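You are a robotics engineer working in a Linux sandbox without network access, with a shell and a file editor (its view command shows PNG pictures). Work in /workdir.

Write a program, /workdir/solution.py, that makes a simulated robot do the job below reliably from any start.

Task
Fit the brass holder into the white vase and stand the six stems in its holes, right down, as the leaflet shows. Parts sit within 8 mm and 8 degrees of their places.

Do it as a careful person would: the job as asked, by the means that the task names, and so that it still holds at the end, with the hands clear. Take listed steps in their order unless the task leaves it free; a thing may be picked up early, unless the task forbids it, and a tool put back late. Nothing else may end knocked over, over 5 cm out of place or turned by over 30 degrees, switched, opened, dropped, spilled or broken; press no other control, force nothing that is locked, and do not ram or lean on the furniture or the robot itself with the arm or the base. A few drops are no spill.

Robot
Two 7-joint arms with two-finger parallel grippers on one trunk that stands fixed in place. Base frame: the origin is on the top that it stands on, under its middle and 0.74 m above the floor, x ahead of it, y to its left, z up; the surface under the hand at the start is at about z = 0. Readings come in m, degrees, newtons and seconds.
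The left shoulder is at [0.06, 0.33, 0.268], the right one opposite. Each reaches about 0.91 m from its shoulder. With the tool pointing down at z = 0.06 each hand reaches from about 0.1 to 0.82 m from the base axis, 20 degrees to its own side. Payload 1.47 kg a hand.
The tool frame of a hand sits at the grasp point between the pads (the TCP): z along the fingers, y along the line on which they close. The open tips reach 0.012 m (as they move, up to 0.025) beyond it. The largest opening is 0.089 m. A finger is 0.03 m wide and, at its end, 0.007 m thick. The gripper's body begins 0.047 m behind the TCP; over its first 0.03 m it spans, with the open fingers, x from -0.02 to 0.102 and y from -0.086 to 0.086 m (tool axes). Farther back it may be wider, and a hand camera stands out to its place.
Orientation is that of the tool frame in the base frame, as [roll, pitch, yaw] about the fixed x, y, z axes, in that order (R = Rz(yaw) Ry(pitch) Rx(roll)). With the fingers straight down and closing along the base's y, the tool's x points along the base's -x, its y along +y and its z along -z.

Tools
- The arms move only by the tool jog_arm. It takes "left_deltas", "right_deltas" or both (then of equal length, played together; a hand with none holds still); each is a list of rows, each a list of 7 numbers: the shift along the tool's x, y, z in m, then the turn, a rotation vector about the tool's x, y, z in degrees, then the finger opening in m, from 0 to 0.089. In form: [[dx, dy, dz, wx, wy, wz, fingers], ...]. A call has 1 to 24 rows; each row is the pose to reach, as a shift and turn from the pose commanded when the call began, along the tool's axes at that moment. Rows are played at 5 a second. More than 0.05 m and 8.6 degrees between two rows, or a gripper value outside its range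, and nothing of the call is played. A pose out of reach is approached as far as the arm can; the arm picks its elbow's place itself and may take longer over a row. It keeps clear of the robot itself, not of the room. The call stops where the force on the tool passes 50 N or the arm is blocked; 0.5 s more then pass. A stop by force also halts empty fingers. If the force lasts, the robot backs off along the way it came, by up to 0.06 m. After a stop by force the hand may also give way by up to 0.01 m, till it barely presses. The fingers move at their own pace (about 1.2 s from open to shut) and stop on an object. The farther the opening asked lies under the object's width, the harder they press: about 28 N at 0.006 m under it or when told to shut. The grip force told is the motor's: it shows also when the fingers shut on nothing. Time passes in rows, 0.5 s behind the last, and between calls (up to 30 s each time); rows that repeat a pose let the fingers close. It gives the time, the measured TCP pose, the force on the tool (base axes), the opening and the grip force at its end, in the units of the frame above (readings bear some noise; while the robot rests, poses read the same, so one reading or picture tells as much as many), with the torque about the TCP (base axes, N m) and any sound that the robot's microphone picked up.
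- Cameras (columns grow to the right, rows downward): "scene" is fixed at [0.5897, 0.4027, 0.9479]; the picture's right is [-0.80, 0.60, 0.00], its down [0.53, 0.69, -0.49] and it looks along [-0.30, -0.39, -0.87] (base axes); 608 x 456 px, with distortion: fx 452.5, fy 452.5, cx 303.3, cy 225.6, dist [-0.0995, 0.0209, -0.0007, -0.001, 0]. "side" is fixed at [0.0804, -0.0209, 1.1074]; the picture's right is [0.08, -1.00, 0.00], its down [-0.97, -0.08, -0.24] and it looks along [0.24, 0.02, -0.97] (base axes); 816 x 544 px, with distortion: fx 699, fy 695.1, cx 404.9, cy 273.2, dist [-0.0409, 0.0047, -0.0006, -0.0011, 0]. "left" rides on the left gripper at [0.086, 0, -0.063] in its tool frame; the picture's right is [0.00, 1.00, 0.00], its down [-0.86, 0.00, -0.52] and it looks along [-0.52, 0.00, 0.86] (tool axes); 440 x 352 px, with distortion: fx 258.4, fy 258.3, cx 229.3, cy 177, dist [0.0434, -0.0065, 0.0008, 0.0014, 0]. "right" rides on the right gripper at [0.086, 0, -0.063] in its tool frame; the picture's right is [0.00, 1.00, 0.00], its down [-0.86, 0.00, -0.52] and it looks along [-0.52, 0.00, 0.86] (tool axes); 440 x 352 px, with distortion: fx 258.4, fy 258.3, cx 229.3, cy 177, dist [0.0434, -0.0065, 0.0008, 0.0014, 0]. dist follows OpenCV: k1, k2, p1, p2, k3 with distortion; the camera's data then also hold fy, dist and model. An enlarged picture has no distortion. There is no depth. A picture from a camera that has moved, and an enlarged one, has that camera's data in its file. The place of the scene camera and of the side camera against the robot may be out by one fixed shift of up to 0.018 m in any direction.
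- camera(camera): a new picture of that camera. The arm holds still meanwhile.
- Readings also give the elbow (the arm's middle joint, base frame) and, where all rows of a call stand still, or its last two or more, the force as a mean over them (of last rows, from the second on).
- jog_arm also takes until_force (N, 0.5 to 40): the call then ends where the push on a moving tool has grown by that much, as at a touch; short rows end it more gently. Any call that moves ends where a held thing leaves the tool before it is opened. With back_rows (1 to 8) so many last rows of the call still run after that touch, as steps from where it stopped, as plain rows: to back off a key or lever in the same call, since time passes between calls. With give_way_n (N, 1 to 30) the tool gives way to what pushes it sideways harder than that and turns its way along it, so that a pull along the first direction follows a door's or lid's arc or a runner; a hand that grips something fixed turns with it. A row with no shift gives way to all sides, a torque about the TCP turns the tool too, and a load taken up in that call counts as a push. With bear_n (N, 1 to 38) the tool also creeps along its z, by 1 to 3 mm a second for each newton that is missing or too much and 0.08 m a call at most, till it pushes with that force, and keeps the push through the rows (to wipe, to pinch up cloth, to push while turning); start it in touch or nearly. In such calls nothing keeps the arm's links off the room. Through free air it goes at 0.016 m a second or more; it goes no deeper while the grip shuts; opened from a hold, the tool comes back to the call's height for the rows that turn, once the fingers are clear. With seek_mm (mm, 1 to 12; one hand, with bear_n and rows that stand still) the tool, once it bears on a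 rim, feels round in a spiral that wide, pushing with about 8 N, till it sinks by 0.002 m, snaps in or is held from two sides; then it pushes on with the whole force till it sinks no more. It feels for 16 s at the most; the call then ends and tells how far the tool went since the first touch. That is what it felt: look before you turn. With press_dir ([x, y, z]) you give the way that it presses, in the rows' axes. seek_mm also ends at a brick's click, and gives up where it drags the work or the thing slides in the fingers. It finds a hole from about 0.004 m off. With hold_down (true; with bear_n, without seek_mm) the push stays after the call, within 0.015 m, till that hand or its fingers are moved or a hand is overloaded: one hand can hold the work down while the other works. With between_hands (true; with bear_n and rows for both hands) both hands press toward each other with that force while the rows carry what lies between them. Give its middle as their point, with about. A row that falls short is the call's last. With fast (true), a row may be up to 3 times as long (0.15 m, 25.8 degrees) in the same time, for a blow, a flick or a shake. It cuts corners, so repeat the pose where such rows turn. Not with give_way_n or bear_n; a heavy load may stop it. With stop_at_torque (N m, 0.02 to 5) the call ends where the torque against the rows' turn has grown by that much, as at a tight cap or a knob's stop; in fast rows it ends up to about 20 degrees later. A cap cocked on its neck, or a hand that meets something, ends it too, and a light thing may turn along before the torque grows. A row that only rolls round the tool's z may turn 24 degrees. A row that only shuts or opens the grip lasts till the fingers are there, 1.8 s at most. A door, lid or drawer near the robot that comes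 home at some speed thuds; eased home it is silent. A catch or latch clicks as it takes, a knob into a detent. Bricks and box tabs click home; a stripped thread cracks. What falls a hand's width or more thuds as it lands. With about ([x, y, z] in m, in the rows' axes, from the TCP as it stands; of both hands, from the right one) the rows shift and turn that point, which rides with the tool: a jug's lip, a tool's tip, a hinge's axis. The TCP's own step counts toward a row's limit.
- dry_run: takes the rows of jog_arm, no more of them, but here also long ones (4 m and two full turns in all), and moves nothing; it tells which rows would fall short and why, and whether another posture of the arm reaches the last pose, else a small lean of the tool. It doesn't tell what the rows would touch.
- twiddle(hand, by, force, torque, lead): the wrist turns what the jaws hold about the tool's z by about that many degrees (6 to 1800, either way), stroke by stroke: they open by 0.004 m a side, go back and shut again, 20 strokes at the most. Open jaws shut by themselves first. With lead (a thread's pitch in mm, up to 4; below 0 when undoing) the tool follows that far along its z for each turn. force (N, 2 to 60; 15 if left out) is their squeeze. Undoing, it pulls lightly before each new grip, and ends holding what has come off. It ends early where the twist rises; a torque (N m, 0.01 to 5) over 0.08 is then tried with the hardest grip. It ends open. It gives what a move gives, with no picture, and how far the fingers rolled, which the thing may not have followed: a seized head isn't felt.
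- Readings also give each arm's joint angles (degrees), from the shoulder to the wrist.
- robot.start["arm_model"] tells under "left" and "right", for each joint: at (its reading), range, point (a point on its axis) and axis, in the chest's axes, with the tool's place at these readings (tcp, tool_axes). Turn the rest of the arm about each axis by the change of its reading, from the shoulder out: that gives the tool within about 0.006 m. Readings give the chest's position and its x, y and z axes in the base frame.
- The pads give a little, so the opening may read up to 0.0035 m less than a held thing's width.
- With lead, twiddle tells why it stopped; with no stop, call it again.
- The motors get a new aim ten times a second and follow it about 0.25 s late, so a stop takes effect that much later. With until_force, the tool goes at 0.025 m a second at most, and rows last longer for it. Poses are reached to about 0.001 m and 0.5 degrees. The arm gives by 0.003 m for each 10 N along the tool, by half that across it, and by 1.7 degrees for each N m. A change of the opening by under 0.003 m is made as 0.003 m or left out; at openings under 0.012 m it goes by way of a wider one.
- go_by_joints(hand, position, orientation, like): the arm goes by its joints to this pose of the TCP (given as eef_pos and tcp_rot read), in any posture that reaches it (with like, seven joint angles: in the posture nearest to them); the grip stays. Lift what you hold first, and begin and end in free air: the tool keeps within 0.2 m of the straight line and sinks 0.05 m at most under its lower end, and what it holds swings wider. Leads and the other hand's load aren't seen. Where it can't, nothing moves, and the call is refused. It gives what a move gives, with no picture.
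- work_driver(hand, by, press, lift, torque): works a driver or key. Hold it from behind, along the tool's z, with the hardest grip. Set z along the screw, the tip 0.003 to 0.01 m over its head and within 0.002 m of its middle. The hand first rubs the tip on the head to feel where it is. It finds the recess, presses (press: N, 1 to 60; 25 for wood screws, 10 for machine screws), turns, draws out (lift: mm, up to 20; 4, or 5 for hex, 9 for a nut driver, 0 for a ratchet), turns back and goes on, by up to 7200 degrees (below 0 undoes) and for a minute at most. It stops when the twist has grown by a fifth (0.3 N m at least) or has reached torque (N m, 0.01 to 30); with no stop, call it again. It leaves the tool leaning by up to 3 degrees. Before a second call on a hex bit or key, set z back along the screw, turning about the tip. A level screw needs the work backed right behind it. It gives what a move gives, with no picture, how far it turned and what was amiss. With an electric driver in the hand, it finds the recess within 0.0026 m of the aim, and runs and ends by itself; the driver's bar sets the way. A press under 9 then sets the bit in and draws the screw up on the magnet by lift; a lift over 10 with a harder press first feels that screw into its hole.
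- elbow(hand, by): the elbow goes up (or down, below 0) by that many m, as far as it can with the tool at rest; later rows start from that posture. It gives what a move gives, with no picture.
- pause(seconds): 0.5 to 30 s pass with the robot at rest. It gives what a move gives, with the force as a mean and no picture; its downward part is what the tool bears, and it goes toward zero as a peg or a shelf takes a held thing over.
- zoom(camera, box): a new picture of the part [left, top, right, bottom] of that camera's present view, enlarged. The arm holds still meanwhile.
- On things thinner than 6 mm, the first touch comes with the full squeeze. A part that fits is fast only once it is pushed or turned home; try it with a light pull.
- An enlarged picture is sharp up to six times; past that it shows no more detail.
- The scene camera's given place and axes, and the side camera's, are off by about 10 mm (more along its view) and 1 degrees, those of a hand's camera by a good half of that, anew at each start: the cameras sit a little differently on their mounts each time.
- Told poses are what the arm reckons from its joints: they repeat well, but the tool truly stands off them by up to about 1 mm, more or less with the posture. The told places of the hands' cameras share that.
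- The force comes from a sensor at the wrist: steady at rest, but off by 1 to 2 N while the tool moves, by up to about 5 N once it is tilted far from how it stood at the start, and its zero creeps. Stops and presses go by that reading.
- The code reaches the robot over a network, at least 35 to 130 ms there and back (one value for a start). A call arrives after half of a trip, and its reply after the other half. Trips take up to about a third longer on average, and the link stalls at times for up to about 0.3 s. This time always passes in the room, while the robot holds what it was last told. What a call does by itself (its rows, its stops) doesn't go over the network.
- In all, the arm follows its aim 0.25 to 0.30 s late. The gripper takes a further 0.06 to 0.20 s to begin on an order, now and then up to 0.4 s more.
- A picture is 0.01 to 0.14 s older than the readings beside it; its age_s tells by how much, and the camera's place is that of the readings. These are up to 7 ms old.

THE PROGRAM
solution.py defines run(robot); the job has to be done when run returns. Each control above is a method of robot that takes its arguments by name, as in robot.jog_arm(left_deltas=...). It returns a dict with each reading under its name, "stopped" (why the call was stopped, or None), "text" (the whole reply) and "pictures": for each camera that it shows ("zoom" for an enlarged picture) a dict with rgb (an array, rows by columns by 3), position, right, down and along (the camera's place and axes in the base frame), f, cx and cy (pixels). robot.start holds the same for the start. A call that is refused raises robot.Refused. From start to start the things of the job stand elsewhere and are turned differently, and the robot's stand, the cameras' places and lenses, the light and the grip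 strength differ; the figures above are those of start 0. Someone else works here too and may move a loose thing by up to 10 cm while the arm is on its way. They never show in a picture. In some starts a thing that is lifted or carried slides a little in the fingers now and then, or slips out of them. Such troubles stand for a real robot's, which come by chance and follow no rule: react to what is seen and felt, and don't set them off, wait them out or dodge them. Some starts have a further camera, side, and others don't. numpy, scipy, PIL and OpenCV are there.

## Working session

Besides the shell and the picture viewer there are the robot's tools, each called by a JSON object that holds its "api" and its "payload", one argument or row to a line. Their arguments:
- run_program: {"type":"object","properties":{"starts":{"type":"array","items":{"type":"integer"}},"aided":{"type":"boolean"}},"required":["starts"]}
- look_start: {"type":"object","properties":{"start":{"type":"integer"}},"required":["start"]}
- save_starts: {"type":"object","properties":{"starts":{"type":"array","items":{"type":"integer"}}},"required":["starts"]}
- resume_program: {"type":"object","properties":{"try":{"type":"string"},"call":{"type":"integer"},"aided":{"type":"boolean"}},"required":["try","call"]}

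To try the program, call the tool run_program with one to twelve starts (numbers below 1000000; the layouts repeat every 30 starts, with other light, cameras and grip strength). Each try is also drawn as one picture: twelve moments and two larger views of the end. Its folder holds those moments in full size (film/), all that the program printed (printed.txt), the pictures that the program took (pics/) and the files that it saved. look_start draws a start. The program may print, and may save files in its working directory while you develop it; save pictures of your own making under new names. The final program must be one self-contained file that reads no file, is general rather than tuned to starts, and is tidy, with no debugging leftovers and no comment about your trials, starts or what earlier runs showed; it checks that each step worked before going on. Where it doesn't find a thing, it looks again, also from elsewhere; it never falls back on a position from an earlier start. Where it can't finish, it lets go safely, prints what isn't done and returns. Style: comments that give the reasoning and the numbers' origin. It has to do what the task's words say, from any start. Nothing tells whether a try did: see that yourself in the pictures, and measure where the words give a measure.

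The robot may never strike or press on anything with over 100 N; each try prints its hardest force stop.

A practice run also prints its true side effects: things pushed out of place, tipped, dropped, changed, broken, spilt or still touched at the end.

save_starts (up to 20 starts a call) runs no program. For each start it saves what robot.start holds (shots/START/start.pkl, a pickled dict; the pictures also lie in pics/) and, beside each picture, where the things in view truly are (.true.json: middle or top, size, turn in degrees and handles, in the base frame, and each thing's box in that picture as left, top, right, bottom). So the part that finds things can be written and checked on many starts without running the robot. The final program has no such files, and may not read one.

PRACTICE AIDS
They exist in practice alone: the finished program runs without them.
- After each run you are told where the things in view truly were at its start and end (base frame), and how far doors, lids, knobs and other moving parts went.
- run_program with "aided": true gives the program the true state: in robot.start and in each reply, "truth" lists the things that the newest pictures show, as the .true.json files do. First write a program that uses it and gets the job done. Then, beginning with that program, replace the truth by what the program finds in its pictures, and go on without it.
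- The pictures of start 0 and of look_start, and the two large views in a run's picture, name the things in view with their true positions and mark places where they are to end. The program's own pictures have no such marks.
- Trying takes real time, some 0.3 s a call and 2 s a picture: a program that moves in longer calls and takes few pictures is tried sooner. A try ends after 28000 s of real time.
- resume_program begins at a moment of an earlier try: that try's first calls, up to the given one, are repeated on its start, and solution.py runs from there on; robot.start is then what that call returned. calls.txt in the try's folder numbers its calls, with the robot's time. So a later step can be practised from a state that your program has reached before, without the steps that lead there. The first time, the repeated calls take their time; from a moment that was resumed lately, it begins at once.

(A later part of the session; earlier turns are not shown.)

{"api": "run_program", "payload": {
  "starts": [100,101,102,103,104,105,106,107,108,109,110,111],
  "aided": true
}}

```text
start 100: the program ran to its end; ended at 295 s after 209 calls; force stops 0; side effects: none; picture: runs/015_start100/film.png
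truly, at the start (base frame, m): white vase middle [0.354, -0.25, 0.043], turned 166.0 degrees; brass stem holder middle [0.402, -0.572, 0.032], turned -41.0 degrees; yellow drumstick flower middle [0.246, 0.232, 0.036], turned -71.0 degrees; long eucalyptus sprig middle [0.298, 0.181, 0.036], turned -71.0 degrees; short eucalyptus sprig middle [0.293, 0.095, 0.036], turned -71.0 degrees; yellow drumstick flower middle [0.315, 0.033, 0.036], turned -71.0 degrees; long eucalyptus sprig middle [0.365, -0.38, 0.036], turned -103.0 degrees; short eucalyptus sprig middle [0.315, -0.456, 0.036], turned -103.0 degrees; vase fittings board middle [0.344, -0.478, 0.02], turned -103.0 degrees; vase parts board middle [0.31, 0.148, 0.02], turned -71.0 degrees; vase leaflet middle [0.64, -0.253, 0.133], turned -91.0 degrees
truly, at the end (base frame, m): white vase middle [0.354, -0.25, 0.043], turned 166.0 degrees; brass stem holder middle [0.354, -0.249, 0.076], turned -14.0 degrees; yellow drumstick flower middle [0.412, -0.267, 0.156], turned 132.0 degrees; long eucalyptus sprig middle [0.327, -0.243, 0.193], turned 163.0 degrees; short eucalyptus sprig middle [0.261, -0.227, 0.147], turned 168.0 degrees; yellow drumstick flower middle [0.295, -0.234, 0.156], turned 169.0 degrees; long eucalyptus sprig middle [0.381, -0.256, 0.193], turned -11.0 degrees; short eucalyptus sprig middle [0.447, -0.273, 0.147], turned 165.0 degrees; vase fittings board middle [0.344, -0.478, 0.02], turned -103.0 degrees
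Trouble: the left hand was stopped: it fell short.
The holder is in the vase and the six stems stand in it.

start 101: the program ran to its end; ended at 701 s after 447 calls; force stops 0; side effects: none; picture: runs/015_start101/film.png
truly, at the start (base frame, m): white vase middle [0.304, -0.024, 0.043], turned -165.0 degrees; brass stem holder middle [0.359, -0.524, 0.032], turned 74.0 degrees; yellow drumstick flower middle [0.294, 0.32, 0.036], turned -81.0 degrees; long eucalyptus sprig middle [0.336, 0.261, 0.036], turned -81.0 degrees; short eucalyptus sprig middle [0.317, 0.177, 0.036], turned -81.0 degrees; yellow drumstick flower middle [0.327, 0.113, 0.036], turned -81.0 degrees; long eucalyptus sprig middle [0.328, -0.286, 0.036], turned -87.0 degrees; short eucalyptus sprig middle [0.301, -0.373, 0.036], turned -87.0 degrees; vase leaflet middle [0.64, -0.051, 0.133], turned -92.0 degrees; vase parts board middle [0.342, 0.227, 0.02], turned -81.0 degrees; vase fittings board middle [0.334, -0.386, 0.02], turned -87.0 degrees
truly, at the end (base frame, m): white vase middle [0.303, -0.026, 0.043], turned -165.0 degrees; brass stem holder middle [0.303, -0.025, 0.076], turned -165.0 degrees; yellow drumstick flower middle [0.362, -0.009, 0.156], turned 161.0 degrees; long eucalyptus sprig middle [0.33, -0.022, 0.193], turned 138.0 degrees; short eucalyptus sprig middle [0.395, 0.002, 0.147], turned 120.0 degrees; yellow drumstick flower middle [0.244, -0.044, 0.156], turned 3.0 degrees; long eucalyptus sprig middle [0.277, -0.037, 0.193], turned 15.0 degrees; short eucalyptus sprig middle [0.294, -0.373, 0.036], turned -87.0 degrees; vase fittings board middle [0.334, -0.386, 0.02], turned -87.0 degrees
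Trouble: the left hand was stopped: it fell short.
Trouble: the vase is not where it was.
Trouble: the vase is not where it was.
Trouble: the vase is not where it was.
Trouble: the vase is not where it was.
Trouble: the right hand was stopped: it fell short.
Trouble: the vase is not where it was.
Trouble: the vase is not where it was.
Not done: hole 6 has no short stem.

start 102: the program ran to its end; ended at 518 s after 358 calls; force stops 0; side effects: none; picture: runs/015_start102/film.png
truly, at the start (base frame, m): white vase middle [0.432, -0.052, 0.043], turned 154.0 degrees; brass stem holder middle [0.316, -0.478, 0.032], turned -74.0 degrees; yellow drumstick flower middle [0.297, 0.317, 0.036], turned -88.0 degrees; long eucalyptus sprig middle [0.331, 0.253, 0.036], turned -88.0 degrees; short eucalyptus sprig middle [0.302, 0.172, 0.036], turned -88.0 degrees; yellow drumstick flower middle [0.305, 0.107, 0.036], turned -88.0 degrees; long eucalyptus sprig middle [0.355, -0.272, 0.036], turned -108.0 degrees; short eucalyptus sprig middle [0.298, -0.343, 0.036], turned -108.0 degrees; vase leaflet middle [0.645, -0.091, 0.133], turned -89.0 degrees; vase parts board middle [0.333, 0.218, 0.02], turned -88.0 degrees; vase fittings board middle [0.325, -0.367, 0.02], turned -108.0 degrees
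truly, at the end (base frame, m): white vase middle [0.432, -0.052, 0.043], turned 154.0 degrees; brass stem holder middle [0.432, -0.052, 0.076], turned -26.0 degrees; yellow drumstick flower middle [0.486, -0.08, 0.156], turned 166.0 degrees; long eucalyptus sprig middle [0.409, -0.036, 0.193], turned -38.0 degrees; short eucalyptus sprig middle [0.346, -0.009, 0.147], turned 140.0 degrees; yellow drumstick flower middle [0.376, -0.026, 0.156], turned 141.0 degrees; long eucalyptus sprig middle [0.455, -0.069, 0.193], turned -15.0 degrees; short eucalyptus sprig middle [0.517, -0.096, 0.147], turned -39.0 degrees; vase fittings board middle [0.325, -0.367, 0.02], turned -108.0 degrees
Trouble: what the right hand held has slipped out.
Trouble: the short stem does not go down into its hole.
Trouble: the right hand was stopped: it fell short.
Trouble: the short stem does not go down into its hole.
The holder is in the vase and the six stems stand in it.

start 103: the program ran to its end; ended at 356 s after 248 calls; force stops 0; side effects: none; picture: runs/015_start103/film.png
truly, at the start (base frame, m): white vase middle [0.37, -0.182, 0.043], turned 33.0 degrees; brass stem holder middle [0.309, -0.544, 0.032], turned -12.0 degrees; yellow drumstick flower middle [0.291, 0.252, 0.036], turned -81.0 degrees; long eucalyptus sprig middle [0.333, 0.192, 0.036], turned -81.0 degrees; short eucalyptus sprig middle [0.313, 0.108, 0.036], turned -81.0 degrees; yellow drumstick flower middle [0.323, 0.044, 0.036], turned -81.0 degrees; long eucalyptus sprig middle [0.364, -0.343, 0.036], turned -90.0 degrees; short eucalyptus sprig middle [0.332, -0.428, 0.036], turned -90.0 degrees; vase parts board middle [0.339, 0.158, 0.02], turned -81.0 degrees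; vase leaflet middle [0.642, -0.147, 0.133], turned -88.0 degrees; vase fittings board middle [0.365, -0.443, 0.02], turned -90.0 degrees
truly, at the end (base frame, m): white vase middle [0.37, -0.182, 0.043], turned 33.0 degrees; brass stem holder middle [0.37, -0.183, 0.076], turned 34.0 degrees; yellow drumstick flower middle [0.321, -0.219, 0.156], turned -143.0 degrees; long eucalyptus sprig middle [0.349, -0.202, 0.193], turned -122.0 degrees; short eucalyptus sprig middle [0.45, -0.13, 0.147], turned -157.0 degrees; yellow drumstick flower middle [0.421, -0.15, 0.156], turned -144.0 degrees; long eucalyptus sprig middle [0.395, -0.17, 0.193], turned 36.0 degrees; short eucalyptus sprig middle [0.29, -0.236, 0.147], turned 38.0 degrees; vase fittings board middle [0.365, -0.443, 0.02], turned -90.0 degrees
Trouble: the left hand was stopped: it fell short.
Trouble: the left hand was stopped: it fell short.
The holder is in the vase and the six stems stand in it.

start 104: the program ran to its end; ended at 322 s after 227 calls; force stops 0; side effects: none; picture: runs/015_start104/film.png
truly, at the start (base frame, m): white vase middle [0.404, -0.081, 0.043], turned 166.0 degrees; brass stem holder middle [0.294, -0.503, 0.032], turned 175.0 degrees; yellow drumstick flower middle [0.322, 0.343, 0.036], turned -99.0 degrees; long eucalyptus sprig middle [0.344, 0.274, 0.036], turned -99.0 degrees; short eucalyptus sprig middle [0.299, 0.2, 0.036], turned -99.0 degrees; yellow drumstick flower middle [0.29, 0.136, 0.036], turned -99.0 degrees; long eucalyptus sprig middle [0.32, -0.313, 0.036], turned -97.0 degrees; short eucalyptus sprig middle [0.277, -0.393, 0.036], turned -97.0 degrees; vase parts board middle [0.339, 0.239, 0.02], turned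 -99.0 degrees; vase leaflet middle [0.65, -0.064, 0.133], turned -89.0 degrees; vase fittings board middle [0.308, -0.412, 0.02], turned -97.0 degrees
truly, at the end (base frame, m): white vase middle [0.405, -0.08, 0.043], turned 166.0 degrees; brass stem holder middle [0.405, -0.08, 0.076], turned -14.0 degrees; yellow drumstick flower middle [0.464, -0.095, 0.156], turned 174.0 degrees; long eucalyptus sprig middle [0.378, -0.074, 0.193], turned 169.0 degrees; short eucalyptus sprig middle [0.498, -0.103, 0.147], turned -7.0 degrees; yellow drumstick flower middle [0.346, -0.066, 0.156], turned 166.0 degrees; long eucalyptus sprig middle [0.432, -0.087, 0.193], turned -172.0 degrees; short eucalyptus sprig middle [0.312, -0.057, 0.147], turned 174.0 degrees; vase fittings board middle [0.308, -0.412, 0.02], turned -97.0 degrees
Trouble: the holder does not show between the fingers.
The holder is in the vase and the six stems stand in it.

start 105: the program ran to its end; ended at 255 s after 189 calls; force stops 0; side effects: none; picture: runs/015_start105/film.png
truly, at the start (base frame, m): white vase middle [0.371, -0.099, 0.043], turned -82.0 degrees; brass stem holder middle [0.315, -0.475, 0.032], turned -29.0 degrees; yellow drumstick flower middle [0.308, 0.338, 0.036], turned -86.0 degrees; long eucalyptus sprig middle [0.345, 0.276, 0.036], turned -86.0 degrees; short eucalyptus sprig middle [0.318, 0.193, 0.036], turned -86.0 degrees; yellow drumstick flower middle [0.323, 0.129, 0.036], turned -86.0 degrees; long eucalyptus sprig middle [0.343, -0.293, 0.036], turned -103.0 degrees; short eucalyptus sprig middle [0.292, -0.369, 0.036], turned -103.0 degrees; vase parts board middle [0.348, 0.241, 0.02], turned -86.0 degrees; vase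 leaflet middle [0.614, -0.167, 0.133], turned -90.0 degrees; vase fittings board middle [0.321, -0.391, 0.02], turned -103.0 degrees
truly, at the end (base frame, m): white vase middle [0.371, -0.1, 0.043], turned -82.0 degrees; brass stem holder middle [0.371, -0.1, 0.076], turned 98.0 degrees; yellow drumstick flower middle [0.362, -0.04, 0.156], turned 94.0 degrees; long eucalyptus sprig middle [0.367, -0.073, 0.193], turned -83.0 degrees; short eucalyptus sprig middle [0.358, -0.005, 0.147], turned 99.0 degrees; yellow drumstick flower middle [0.379, -0.161, 0.156], turned 102.0 degrees; long eucalyptus sprig middle [0.371, -0.128, 0.193], turned 69.0 degrees; short eucalyptus sprig middle [0.385, -0.195, 0.147], turned 111.0 degrees; vase fittings board middle [0.321, -0.391, 0.02], turned -103.0 degrees
The holder is in the vase and the six stems stand in it.

start 106: the program ran to its end; ended at 295 s after 201 calls; force stops 0; side effects: none; picture: runs/015_start106/film.png
truly, at the start (base frame, m): white vase middle [0.362, -0.097, 0.043], turned -2.0 degrees; brass stem holder middle [0.337, -0.576, 0.03], turned 46.0 degrees; yellow drumstick flower middle [0.306, 0.265, 0.036], turned -81.0 degrees; long eucalyptus sprig middle [0.348, 0.206, 0.036], turned -81.0 degrees; short eucalyptus sprig middle [0.328, 0.122, 0.036], turned -81.0 degrees; yellow drumstick flower middle [0.338, 0.058, 0.036], turned -81.0 degrees; long eucalyptus sprig middle [0.354, -0.323, 0.036], turned -84.0 degrees; short eucalyptus sprig middle [0.331, -0.411, 0.036], turned -84.0 degrees; vase parts board middle [0.354, 0.171, 0.02], turned -81.0 degrees; vase fittings board middle [0.365, -0.422, 0.02], turned -84.0 degrees; vase leaflet middle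 [0.644, -0.084, 0.133], turned -89.0 degrees
truly, at the end (base frame, m): white vase middle [0.361, -0.097, 0.043], turned -1.0 degrees; brass stem holder middle [0.361, -0.098, 0.076], turned 179.0 degrees; yellow drumstick flower middle [0.422, -0.101, 0.156], turned 161.0 degrees; long eucalyptus sprig middle [0.388, -0.102, 0.193], turned 167.0 degrees; short eucalyptus sprig middle [0.457, -0.1, 0.147], turned 164.0 degrees; yellow drumstick flower middle [0.3, -0.096, 0.157], turned -135.0 degrees; long eucalyptus sprig middle [0.333, -0.094, 0.193], turned -177.0 degrees; short eucalyptus sprig middle [0.265, -0.096, 0.147], turned 161.0 degrees; vase fittings board middle [0.365, -0.422, 0.02], turned -84.0 degrees
Trouble: the left hand was stopped: it fell short.
The holder is in the vase and the six stems stand in it.

start 107: the program ran to its end; ended at 482 s after 316 calls; force stops 0; side effects: none; picture: runs/015_start107/film.png
truly, at the start (base frame, m): white vase middle [0.348, -0.08, 0.043], turned -19.0 degrees; brass stem holder middle [0.337, -0.507, 0.032], turned 28.0 degrees; yellow drumstick flower middle [0.286, 0.27, 0.036], turned -73.0 degrees; long eucalyptus sprig middle [0.335, 0.218, 0.036], turned -73.0 degrees; short eucalyptus sprig middle [0.328, 0.132, 0.036], turned -73.0 degrees; yellow drumstick flower middle [0.347, 0.069, 0.036], turned -73.0 degrees; long eucalyptus sprig middle [0.364, -0.311, 0.036], turned -91.0 degrees; short eucalyptus sprig middle [0.331, -0.395, 0.036], turned -91.0 degrees; vase parts board middle [0.346, 0.184, 0.02], turned -73.0 degrees; vase leaflet middle [0.649, -0.093, 0.133], turned -90.0 degrees; vase fittings board middle [0.363, -0.411, 0.02], turned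 -91.0 degrees
truly, at the end (base frame, m): white vase middle [0.35, -0.073, 0.043], turned -13.0 degrees; brass stem holder middle [0.349, -0.073, 0.076], turned -13.0 degrees; yellow drumstick flower middle [0.29, -0.057, 0.156], turned 156.0 degrees; long eucalyptus sprig middle [0.377, -0.074, 0.193], turned 155.0 degrees; short eucalyptus sprig middle [0.473, -0.155, 0.013], turned -147.0 degrees; yellow drumstick flower middle [0.408, -0.09, 0.156], turned -175.0 degrees; long eucalyptus sprig middle [0.323, -0.063, 0.193], turned 178.0 degrees; short eucalyptus sprig middle [0.442, -0.096, 0.147], turned 173.0 degrees; vase fittings board middle [0.363, -0.411, 0.02], turned -91.0 degrees
Trouble: the left hand was stopped: it fell short.
Trouble: the vase is not where it was.
Trouble: the vase is not where it was.
Trouble: the right hand was stopped: it fell short.
The holder is in the vase and the six stems stand in it.

start 108: the program ran to its end; ended at 269 s after 188 calls; force stops 0; side effects: none; picture: runs/015_start108/film.png
truly, at the start (base frame, m): white vase middle [0.339, -0.128, 0.043], turned -115.0 degrees; brass stem holder middle [0.305, -0.54, 0.032], turned 116.0 degrees; yellow drumstick flower middle [0.246, 0.286, 0.036], turned -75.0 degrees; long eucalyptus sprig middle [0.294, 0.231, 0.036], turned -75.0 degrees; short eucalyptus sprig middle [0.282, 0.145, 0.036], turned -75.0 degrees; yellow drumstick flower middle [0.299, 0.082, 0.036], turned -75.0 degrees; long eucalyptus sprig middle [0.334, -0.313, 0.036], turned -80.0 degrees; short eucalyptus sprig middle [0.317, -0.403, 0.036], turned -80.0 degrees; vase leaflet middle [0.643, -0.11, 0.133], turned -90.0 degrees; vase parts board middle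 [0.303, 0.197, 0.02], turned -75.0 degrees; vase fittings board middle [0.352, -0.412, 0.02], turned -80.0 degrees
truly, at the end (base frame, m): white vase middle [0.338, -0.127, 0.043], turned -116.0 degrees; brass stem holder middle [0.339, -0.126, 0.076], turned 64.0 degrees; yellow drumstick flower middle [0.365, -0.071, 0.156], turned -128.0 degrees; long eucalyptus sprig middle [0.326, -0.151, 0.193], turned -125.0 degrees; short eucalyptus sprig middle [0.381, -0.04, 0.147], turned 161.0 degrees; yellow drumstick flower middle [0.312, -0.181, 0.156], turned 71.0 degrees; long eucalyptus sprig middle [0.347, -0.1, 0.193], turned -113.0 degrees; short eucalyptus sprig middle [0.297, -0.213, 0.147], turned 52.0 degrees; vase fittings board middle [0.352, -0.412, 0.02], turned -80.0 degrees
The holder is in the vase and the six stems stand in it.

start 109: the program ran to its end; ended at 300 s after 207 calls; force stops 0; side effects: none; picture: runs/015_start109/film.png
truly, at the start (base frame, m): white vase middle [0.318, -0.196, 0.043], turned 167.0 degrees; brass stem holder middle [0.356, -0.606, 0.031], turned 134.0 degrees; yellow drumstick flower middle [0.27, 0.221, 0.036], turned -82.0 degrees; long eucalyptus sprig middle [0.311, 0.161, 0.036], turned -82.0 degrees; short eucalyptus sprig middle [0.289, 0.077, 0.036], turned -82.0 degrees; yellow drumstick flower middle [0.299, 0.013, 0.036], turned -82.0 degrees; long eucalyptus sprig middle [0.363, -0.357, 0.036], turned -99.0 degrees; short eucalyptus sprig middle [0.317, -0.436, 0.036], turned -99.0 degrees; vase fittings board middle [0.347, -0.456, 0.02], turned -99.0 degrees; vase leaflet middle [0.65, -0.16, 0.133], turned -89.0 degrees; vase parts board middle [0.316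, 0.126, 0.02], turned -82.0 degrees
truly, at the end (base frame, m): white vase middle [0.318, -0.196, 0.043], turned 167.0 degrees; brass stem holder middle [0.318, -0.196, 0.076], turned 167.0 degrees; yellow drumstick flower middle [0.378, -0.21, 0.156], turned 154.0 degrees; long eucalyptus sprig middle [0.292, -0.19, 0.193], turned 171.0 degrees; short eucalyptus sprig middle [0.412, -0.217, 0.147], turned 174.0 degrees; yellow drumstick flower middle [0.259, -0.183, 0.156], turned 175.0 degrees; long eucalyptus sprig middle [0.346, -0.202, 0.193], turned 169.0 degrees; short eucalyptus sprig middle [0.225, -0.175, 0.147], turned 164.0 degrees; vase fittings board middle [0.347, -0.456, 0.02], turned -99.0 degrees
Trouble: the left hand was stopped: it fell short.
The holder is in the vase and the six stems stand in it.

start 110: the program ran to its end; ended at 302 s after 201 calls; force stops 0; side effects: none; picture: runs/015_start110/film.png
truly, at the start (base frame, m): white vase middle [0.394, -0.162, 0.043], turned -45.0 degrees; brass stem holder middle [0.397, -0.499, 0.032], turned 18.0 degrees; yellow drumstick flower middle [0.276, 0.262, 0.036], turned -73.0 degrees; long eucalyptus sprig middle [0.326, 0.209, 0.036], turned -73.0 degrees; short eucalyptus sprig middle [0.318, 0.123, 0.036], turned -73.0 degrees; yellow drumstick flower middle [0.337, 0.061, 0.036], turned -73.0 degrees; long eucalyptus sprig middle [0.325, -0.313, 0.036], turned -87.0 degrees; short eucalyptus sprig middle [0.296, -0.4, 0.036], turned -87.0 degrees; vase parts board middle [0.336, 0.176, 0.02], turned -73.0 degrees; vase leaflet middle [0.64, -0.109, 0.133], turned -88.0 degrees; vase fittings board middle [0.33, -0.413, 0.02], turned -87.0 degrees
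truly, at the end (base frame, m): white vase middle [0.396, -0.162, 0.043], turned -45.0 degrees; brass stem holder middle [0.396, -0.162, 0.076], turned -45.0 degrees; yellow drumstick flower middle [0.354, -0.117, 0.156], turned 121.0 degrees; long eucalyptus sprig middle [0.376, -0.142, 0.193], turned 133.0 degrees; short eucalyptus sprig middle [0.328, -0.094, 0.147], turned 138.0 degrees; yellow drumstick flower middle [0.439, -0.205, 0.156], turned 10.0 degrees; long eucalyptus sprig middle [0.416, -0.181, 0.193], turned -12.0 degrees; short eucalyptus sprig middle [0.464, -0.229, 0.147], turned -61.0 degrees; vase fittings board middle [0.33, -0.413, 0.02], turned -87.0 degrees
Trouble: what the right hand held has slipped out.
The holder is in the vase and the six stems stand in it.

start 111: the program ran to its end; ended at 251 s after 185 calls; force stops 0; side effects: none; picture: runs/015_start111/film.png
truly, at the start (base frame, m): white vase middle [0.393, -0.152, 0.043], turned 44.0 degrees; brass stem holder middle [0.297, -0.491, 0.032], turned 166.0 degrees; yellow drumstick flower middle [0.294, 0.277, 0.036], turned -88.0 degrees; long eucalyptus sprig middle [0.328, 0.214, 0.036], turned -88.0 degrees; short eucalyptus sprig middle [0.299, 0.132, 0.036], turned -88.0 degrees; yellow drumstick flower middle [0.302, 0.067, 0.036], turned -88.0 degrees; long eucalyptus sprig middle [0.342, -0.305, 0.036], turned -83.0 degrees; short eucalyptus sprig middle [0.32, -0.394, 0.036], turned -83.0 degrees; vase fittings board middle [0.354, -0.404, 0.02], turned -83.0 degrees; vase leaflet middle [0.642, -0.026, 0.133], turned -89.0 degrees; vase parts board middle [0.33, 0.179, 0.02], turned -88.0 degrees
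truly, at the end (base frame, m): white vase middle [0.393, -0.152, 0.043], turned 44.0 degrees; brass stem holder middle [0.393, -0.152, 0.076], turned -136.0 degrees; yellow drumstick flower middle [0.349, -0.195, 0.156], turned -135.0 degrees; long eucalyptus sprig middle [0.372, -0.171, 0.193], turned -139.0 degrees; short eucalyptus sprig middle [0.323, -0.218, 0.147], turned 47.0 degrees; yellow drumstick flower middle [0.437, -0.11, 0.156], turned -133.0 degrees; long eucalyptus sprig middle [0.413, -0.133, 0.193], turned -134.0 degrees; short eucalyptus sprig middle [0.462, -0.086, 0.147], turned 10.0 degrees; vase fittings board middle [0.354, -0.405, 0.02], turned -83.0 degrees
The holder is in the vase and the six stems stand in it.
```

```bash
cd /workdir; python tmp/sum.py '015_*'; for r in runs/015_start10[0367]; do echo $r; grep -m1 -B3 "TROUBLE.*fell short" $r/log.txt | cut -c1-200; done
```

```text
015_start100 surveys 2 | REFUSED ; TROUBLE the left hand was stopped: it fell short
015_start101 surveys 8 | HELD 0.98 [-0.4  0.1 -6.1  0.1 -0.9 -0.1] ; REFUSED ; TROUBLE the left hand was stopped: it fell short ; TROUBLE the vase is not where it was ; REFUSED ; TROUBLE the vase is not where it was ; TROUBLE the vase is not where it was ; TROUBLE the vase is not where it was ; TROUBLE the right hand was stopped: it fell short ; TROUBLE the vase is not where it was ; TROUBLE the vase is not where it was
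015_start102 surveys 5 | TROUBLE what the right hand held has slipped out ; HELD 0.98 [ 0.2 -0.  -6.3 -0.1  0.8  0. ] ; DEPTH long 3 [-1.2  0.3 -2.6] ; DEPTH flower 1 [ 0.   0.2 37. ] ; DEPTH flower 1 [-0.2 -0.3 13.6] ; DEPTH flower 1 [ 0.1 -0.8 12.5] ; DEPTH short 5 [ 0.1 -1.6 38.3] ; DEPTH short 5 [ 0.1  1.4 24.7] ; DEPTH short 5 [ 0.2  0.2 22.1] ; DEPTH short 5 [-1.5 -0.8 28.2] ; DEPTH short 5 [ 0.8 -0.2 19.6] ; TROUBLE the short stem does not go down into its hole ; TROUBLE the right hand was stopped: it fell short ; DEPTH short 5 [ 0.1 -2.3 35.8] ; DEPTH short 5 [-1.5  1.2 26.3] ; DEPTH short 5 [ 0.4 -0.1 25.8] ; DEPTH short 5 [-0.4 -0.  30.6] ; DEPTH short 5 [ 0.6 -1.7 49.4] ; TROUBLE the short stem does not go down into its hole
015_start103 surveys 3 | REFUSED ; TROUBLE the left hand was stopped: it fell short ; TROUBLE the left hand was stopped: it fell short ; DEPTH short 0 [-1.4 -0.2 -3.2]
015_start104 surveys 2 | HELD 0.64 [-4.2 -0.9 -0.3 -0.1 -0.3 -0.2] ; HELD 0.59 [-0.2  0.  -0.1  0.1  0.1  0.1] ; TROUBLE the holder does not show between the fingers ; REFUSED ; REFUSED
015_start105 surveys 1 | 
015_start106 surveys 2 | TROUBLE the left hand was stopped: it fell short
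015_start107 surveys 5 | TROUBLE the left hand was stopped: it fell short ; DEPTH short 0 [ 0.6  0.3 42.6] ; DEPTH short 0 [-1.   0.5 35.4] ; DEPTH short 0 [-0.2 -1.1 35.3] ; TROUBLE the vase is not where it was ; DEPTH short 0 [ 0.9  0.4 43.7] ; TROUBLE the vase is not where it was ; REFUSED ; TROUBLE the right hand was stopped: it fell short
015_start108 surveys 1 | HELD 0.99 [ 0.1 -0.1 -2.6 -0.  -0.   0.1]
015_start109 surveys 2 | REFUSED ; TROUBLE the left hand was stopped: it fell short
015_start110 surveys 2 | TROUBLE what the right hand held has slipped out
015_start111 surveys 1 | 
HFIT 15 min [ 0.79 -3.6  -1.9  -3.7  -3.6  -2.5  -0.3 ] max [0.99 2.8  1.6  3.5  2.9  1.8  0.3 ] sd [0.06 1.8  0.96 1.83 1.51 1.34 0.17]
VFIT 13 min [ 0.83 -1.3  -2.8  -1.   -0.1  -0.3  -0.2 ] max [ 1.   2.   1.  -0.  -0.   0.2  0.2] sd [0.07 1.17 1.17 0.26 0.04 0.17 0.13]
SEAT 12 min [ 0.1  0.7 -0.4 -0.4 -0.1 -0.2] max [2.  1.5 7.  0.3 0.4 0.1] sd [0.49 0.23 2.25 0.18 0.15 0.07]
SEATED 12 min [ 0.89 97.4 ] max [ 1.  99.3] sd [0.03 0.49]
STALK 84 min [0.17] max [0.27] sd [0.02]
STEM 84 min [  0.18  -2.7   -3.3  -18.    33.3   -6.27] max [ 0.26  7.4   4.    6.8  43.4   1.28] sd [0.02 1.36 1.66 2.71 1.35 0.77]
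HOLE 179 min [ 0.3 -2.7 -3.1 -1.4 -0.3 -0.3 -0.9] max [1.  2.  1.8 3.  0.2 0.3 1. ] sd [0.14 0.73 0.73 0.62 0.1  0.08 0.25]
INHAND 88 min [ 0.11 -0.   -0.6   0.   -0.7   0.    0.  ] max [ 0.53 -0.    0.7   0.    0.7   0.    0.  ] sd [0.08 0.   0.2  0.   0.26 0.   0.  ]
FOOT 88 min [-0.01  0.59] max [0.   0.97] sd [0.   0.05]
DEPTH 69 min [-1.4 -0.7 -2. ] max [0.9 1.3 1.9] sd [0.53 0.42 0.81]
STANDS 63 min [0.14] max [0.51] sd [0.07]
runs/015_start100
DEPTH flower 1 [-0.6 -0.2 -1.2]
left jog t 154.0 [ 0.4127 -0.2554  0.1508] err [ 0.   0.1 -0.1] f [-0.7, 0.2, 0.0] m [0.0, -0.06, 0.09] op 0.0199 None
left jog t 154.9 [ 0.4349 -0.2129  0.1835] err [-1.6  1.3 -3.8] f [-0.7, 0.1, -0.2] m [-0.04, -0.04, 0.07] op 0.0199 None
TROUBLE the left hand was stopped: it fell short
runs/015_start103
DEPTH long 3 [-0.3  0.6 -1.6]
left jog t 119.5 [ 0.3464 -0.1908  0.1538] err [ 0.   0.  -0.1] f [0.1, -0.9, -0.3] m [0.06, -0.03, 0.11] op 0.0201 None
left jog t 120.8 [ 0.3019 -0.1718  0.1857] err [ 0.3  1.  -3.8] f [0.5, -1.3, -0.6] m [0.08, -0.02, 0.13] op 0.0201 None
TROUBLE the left hand was stopped: it fell short
runs/015_start106
DEPTH short 0 [-0.3  0.  -0.9]
left jog t 216.6 [ 0.4554 -0.0929  0.1419] err [-0.1  0.1 -0.1] f [-0.6, -0.4, 0.6] m [0.1, -0.08, 0.02] op 0.0201 None
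left jog t 217.8 [ 0.4851 -0.0504  0.1646] err [-2.3 -1.1 -3.4] f [-0.5, -0.3, 0.5] m [0.08, -0.06, 0.02] op 0.0201 None
TROUBLE the left hand was stopped: it fell short
runs/015_start107
DEPTH short 5 [-0.5 -0.2 -1.1]
left jog t 226.8 [ 0.4383 -0.1016  0.1405] err [0.  0.1 0. ] f [-0.3, -0.2, 0.0] m [-0.05, 0.03, 0.15] op 0.02 None
left jog t 227.9 [ 0.4705 -0.0639  0.1703] err [-1.9  0.8 -2.8] f [-0.3, -0.2, -0.2] m [-0.06, 0.03, 0.15] op 0.02 None
TROUBLE the left hand was stopped: it fell short
```

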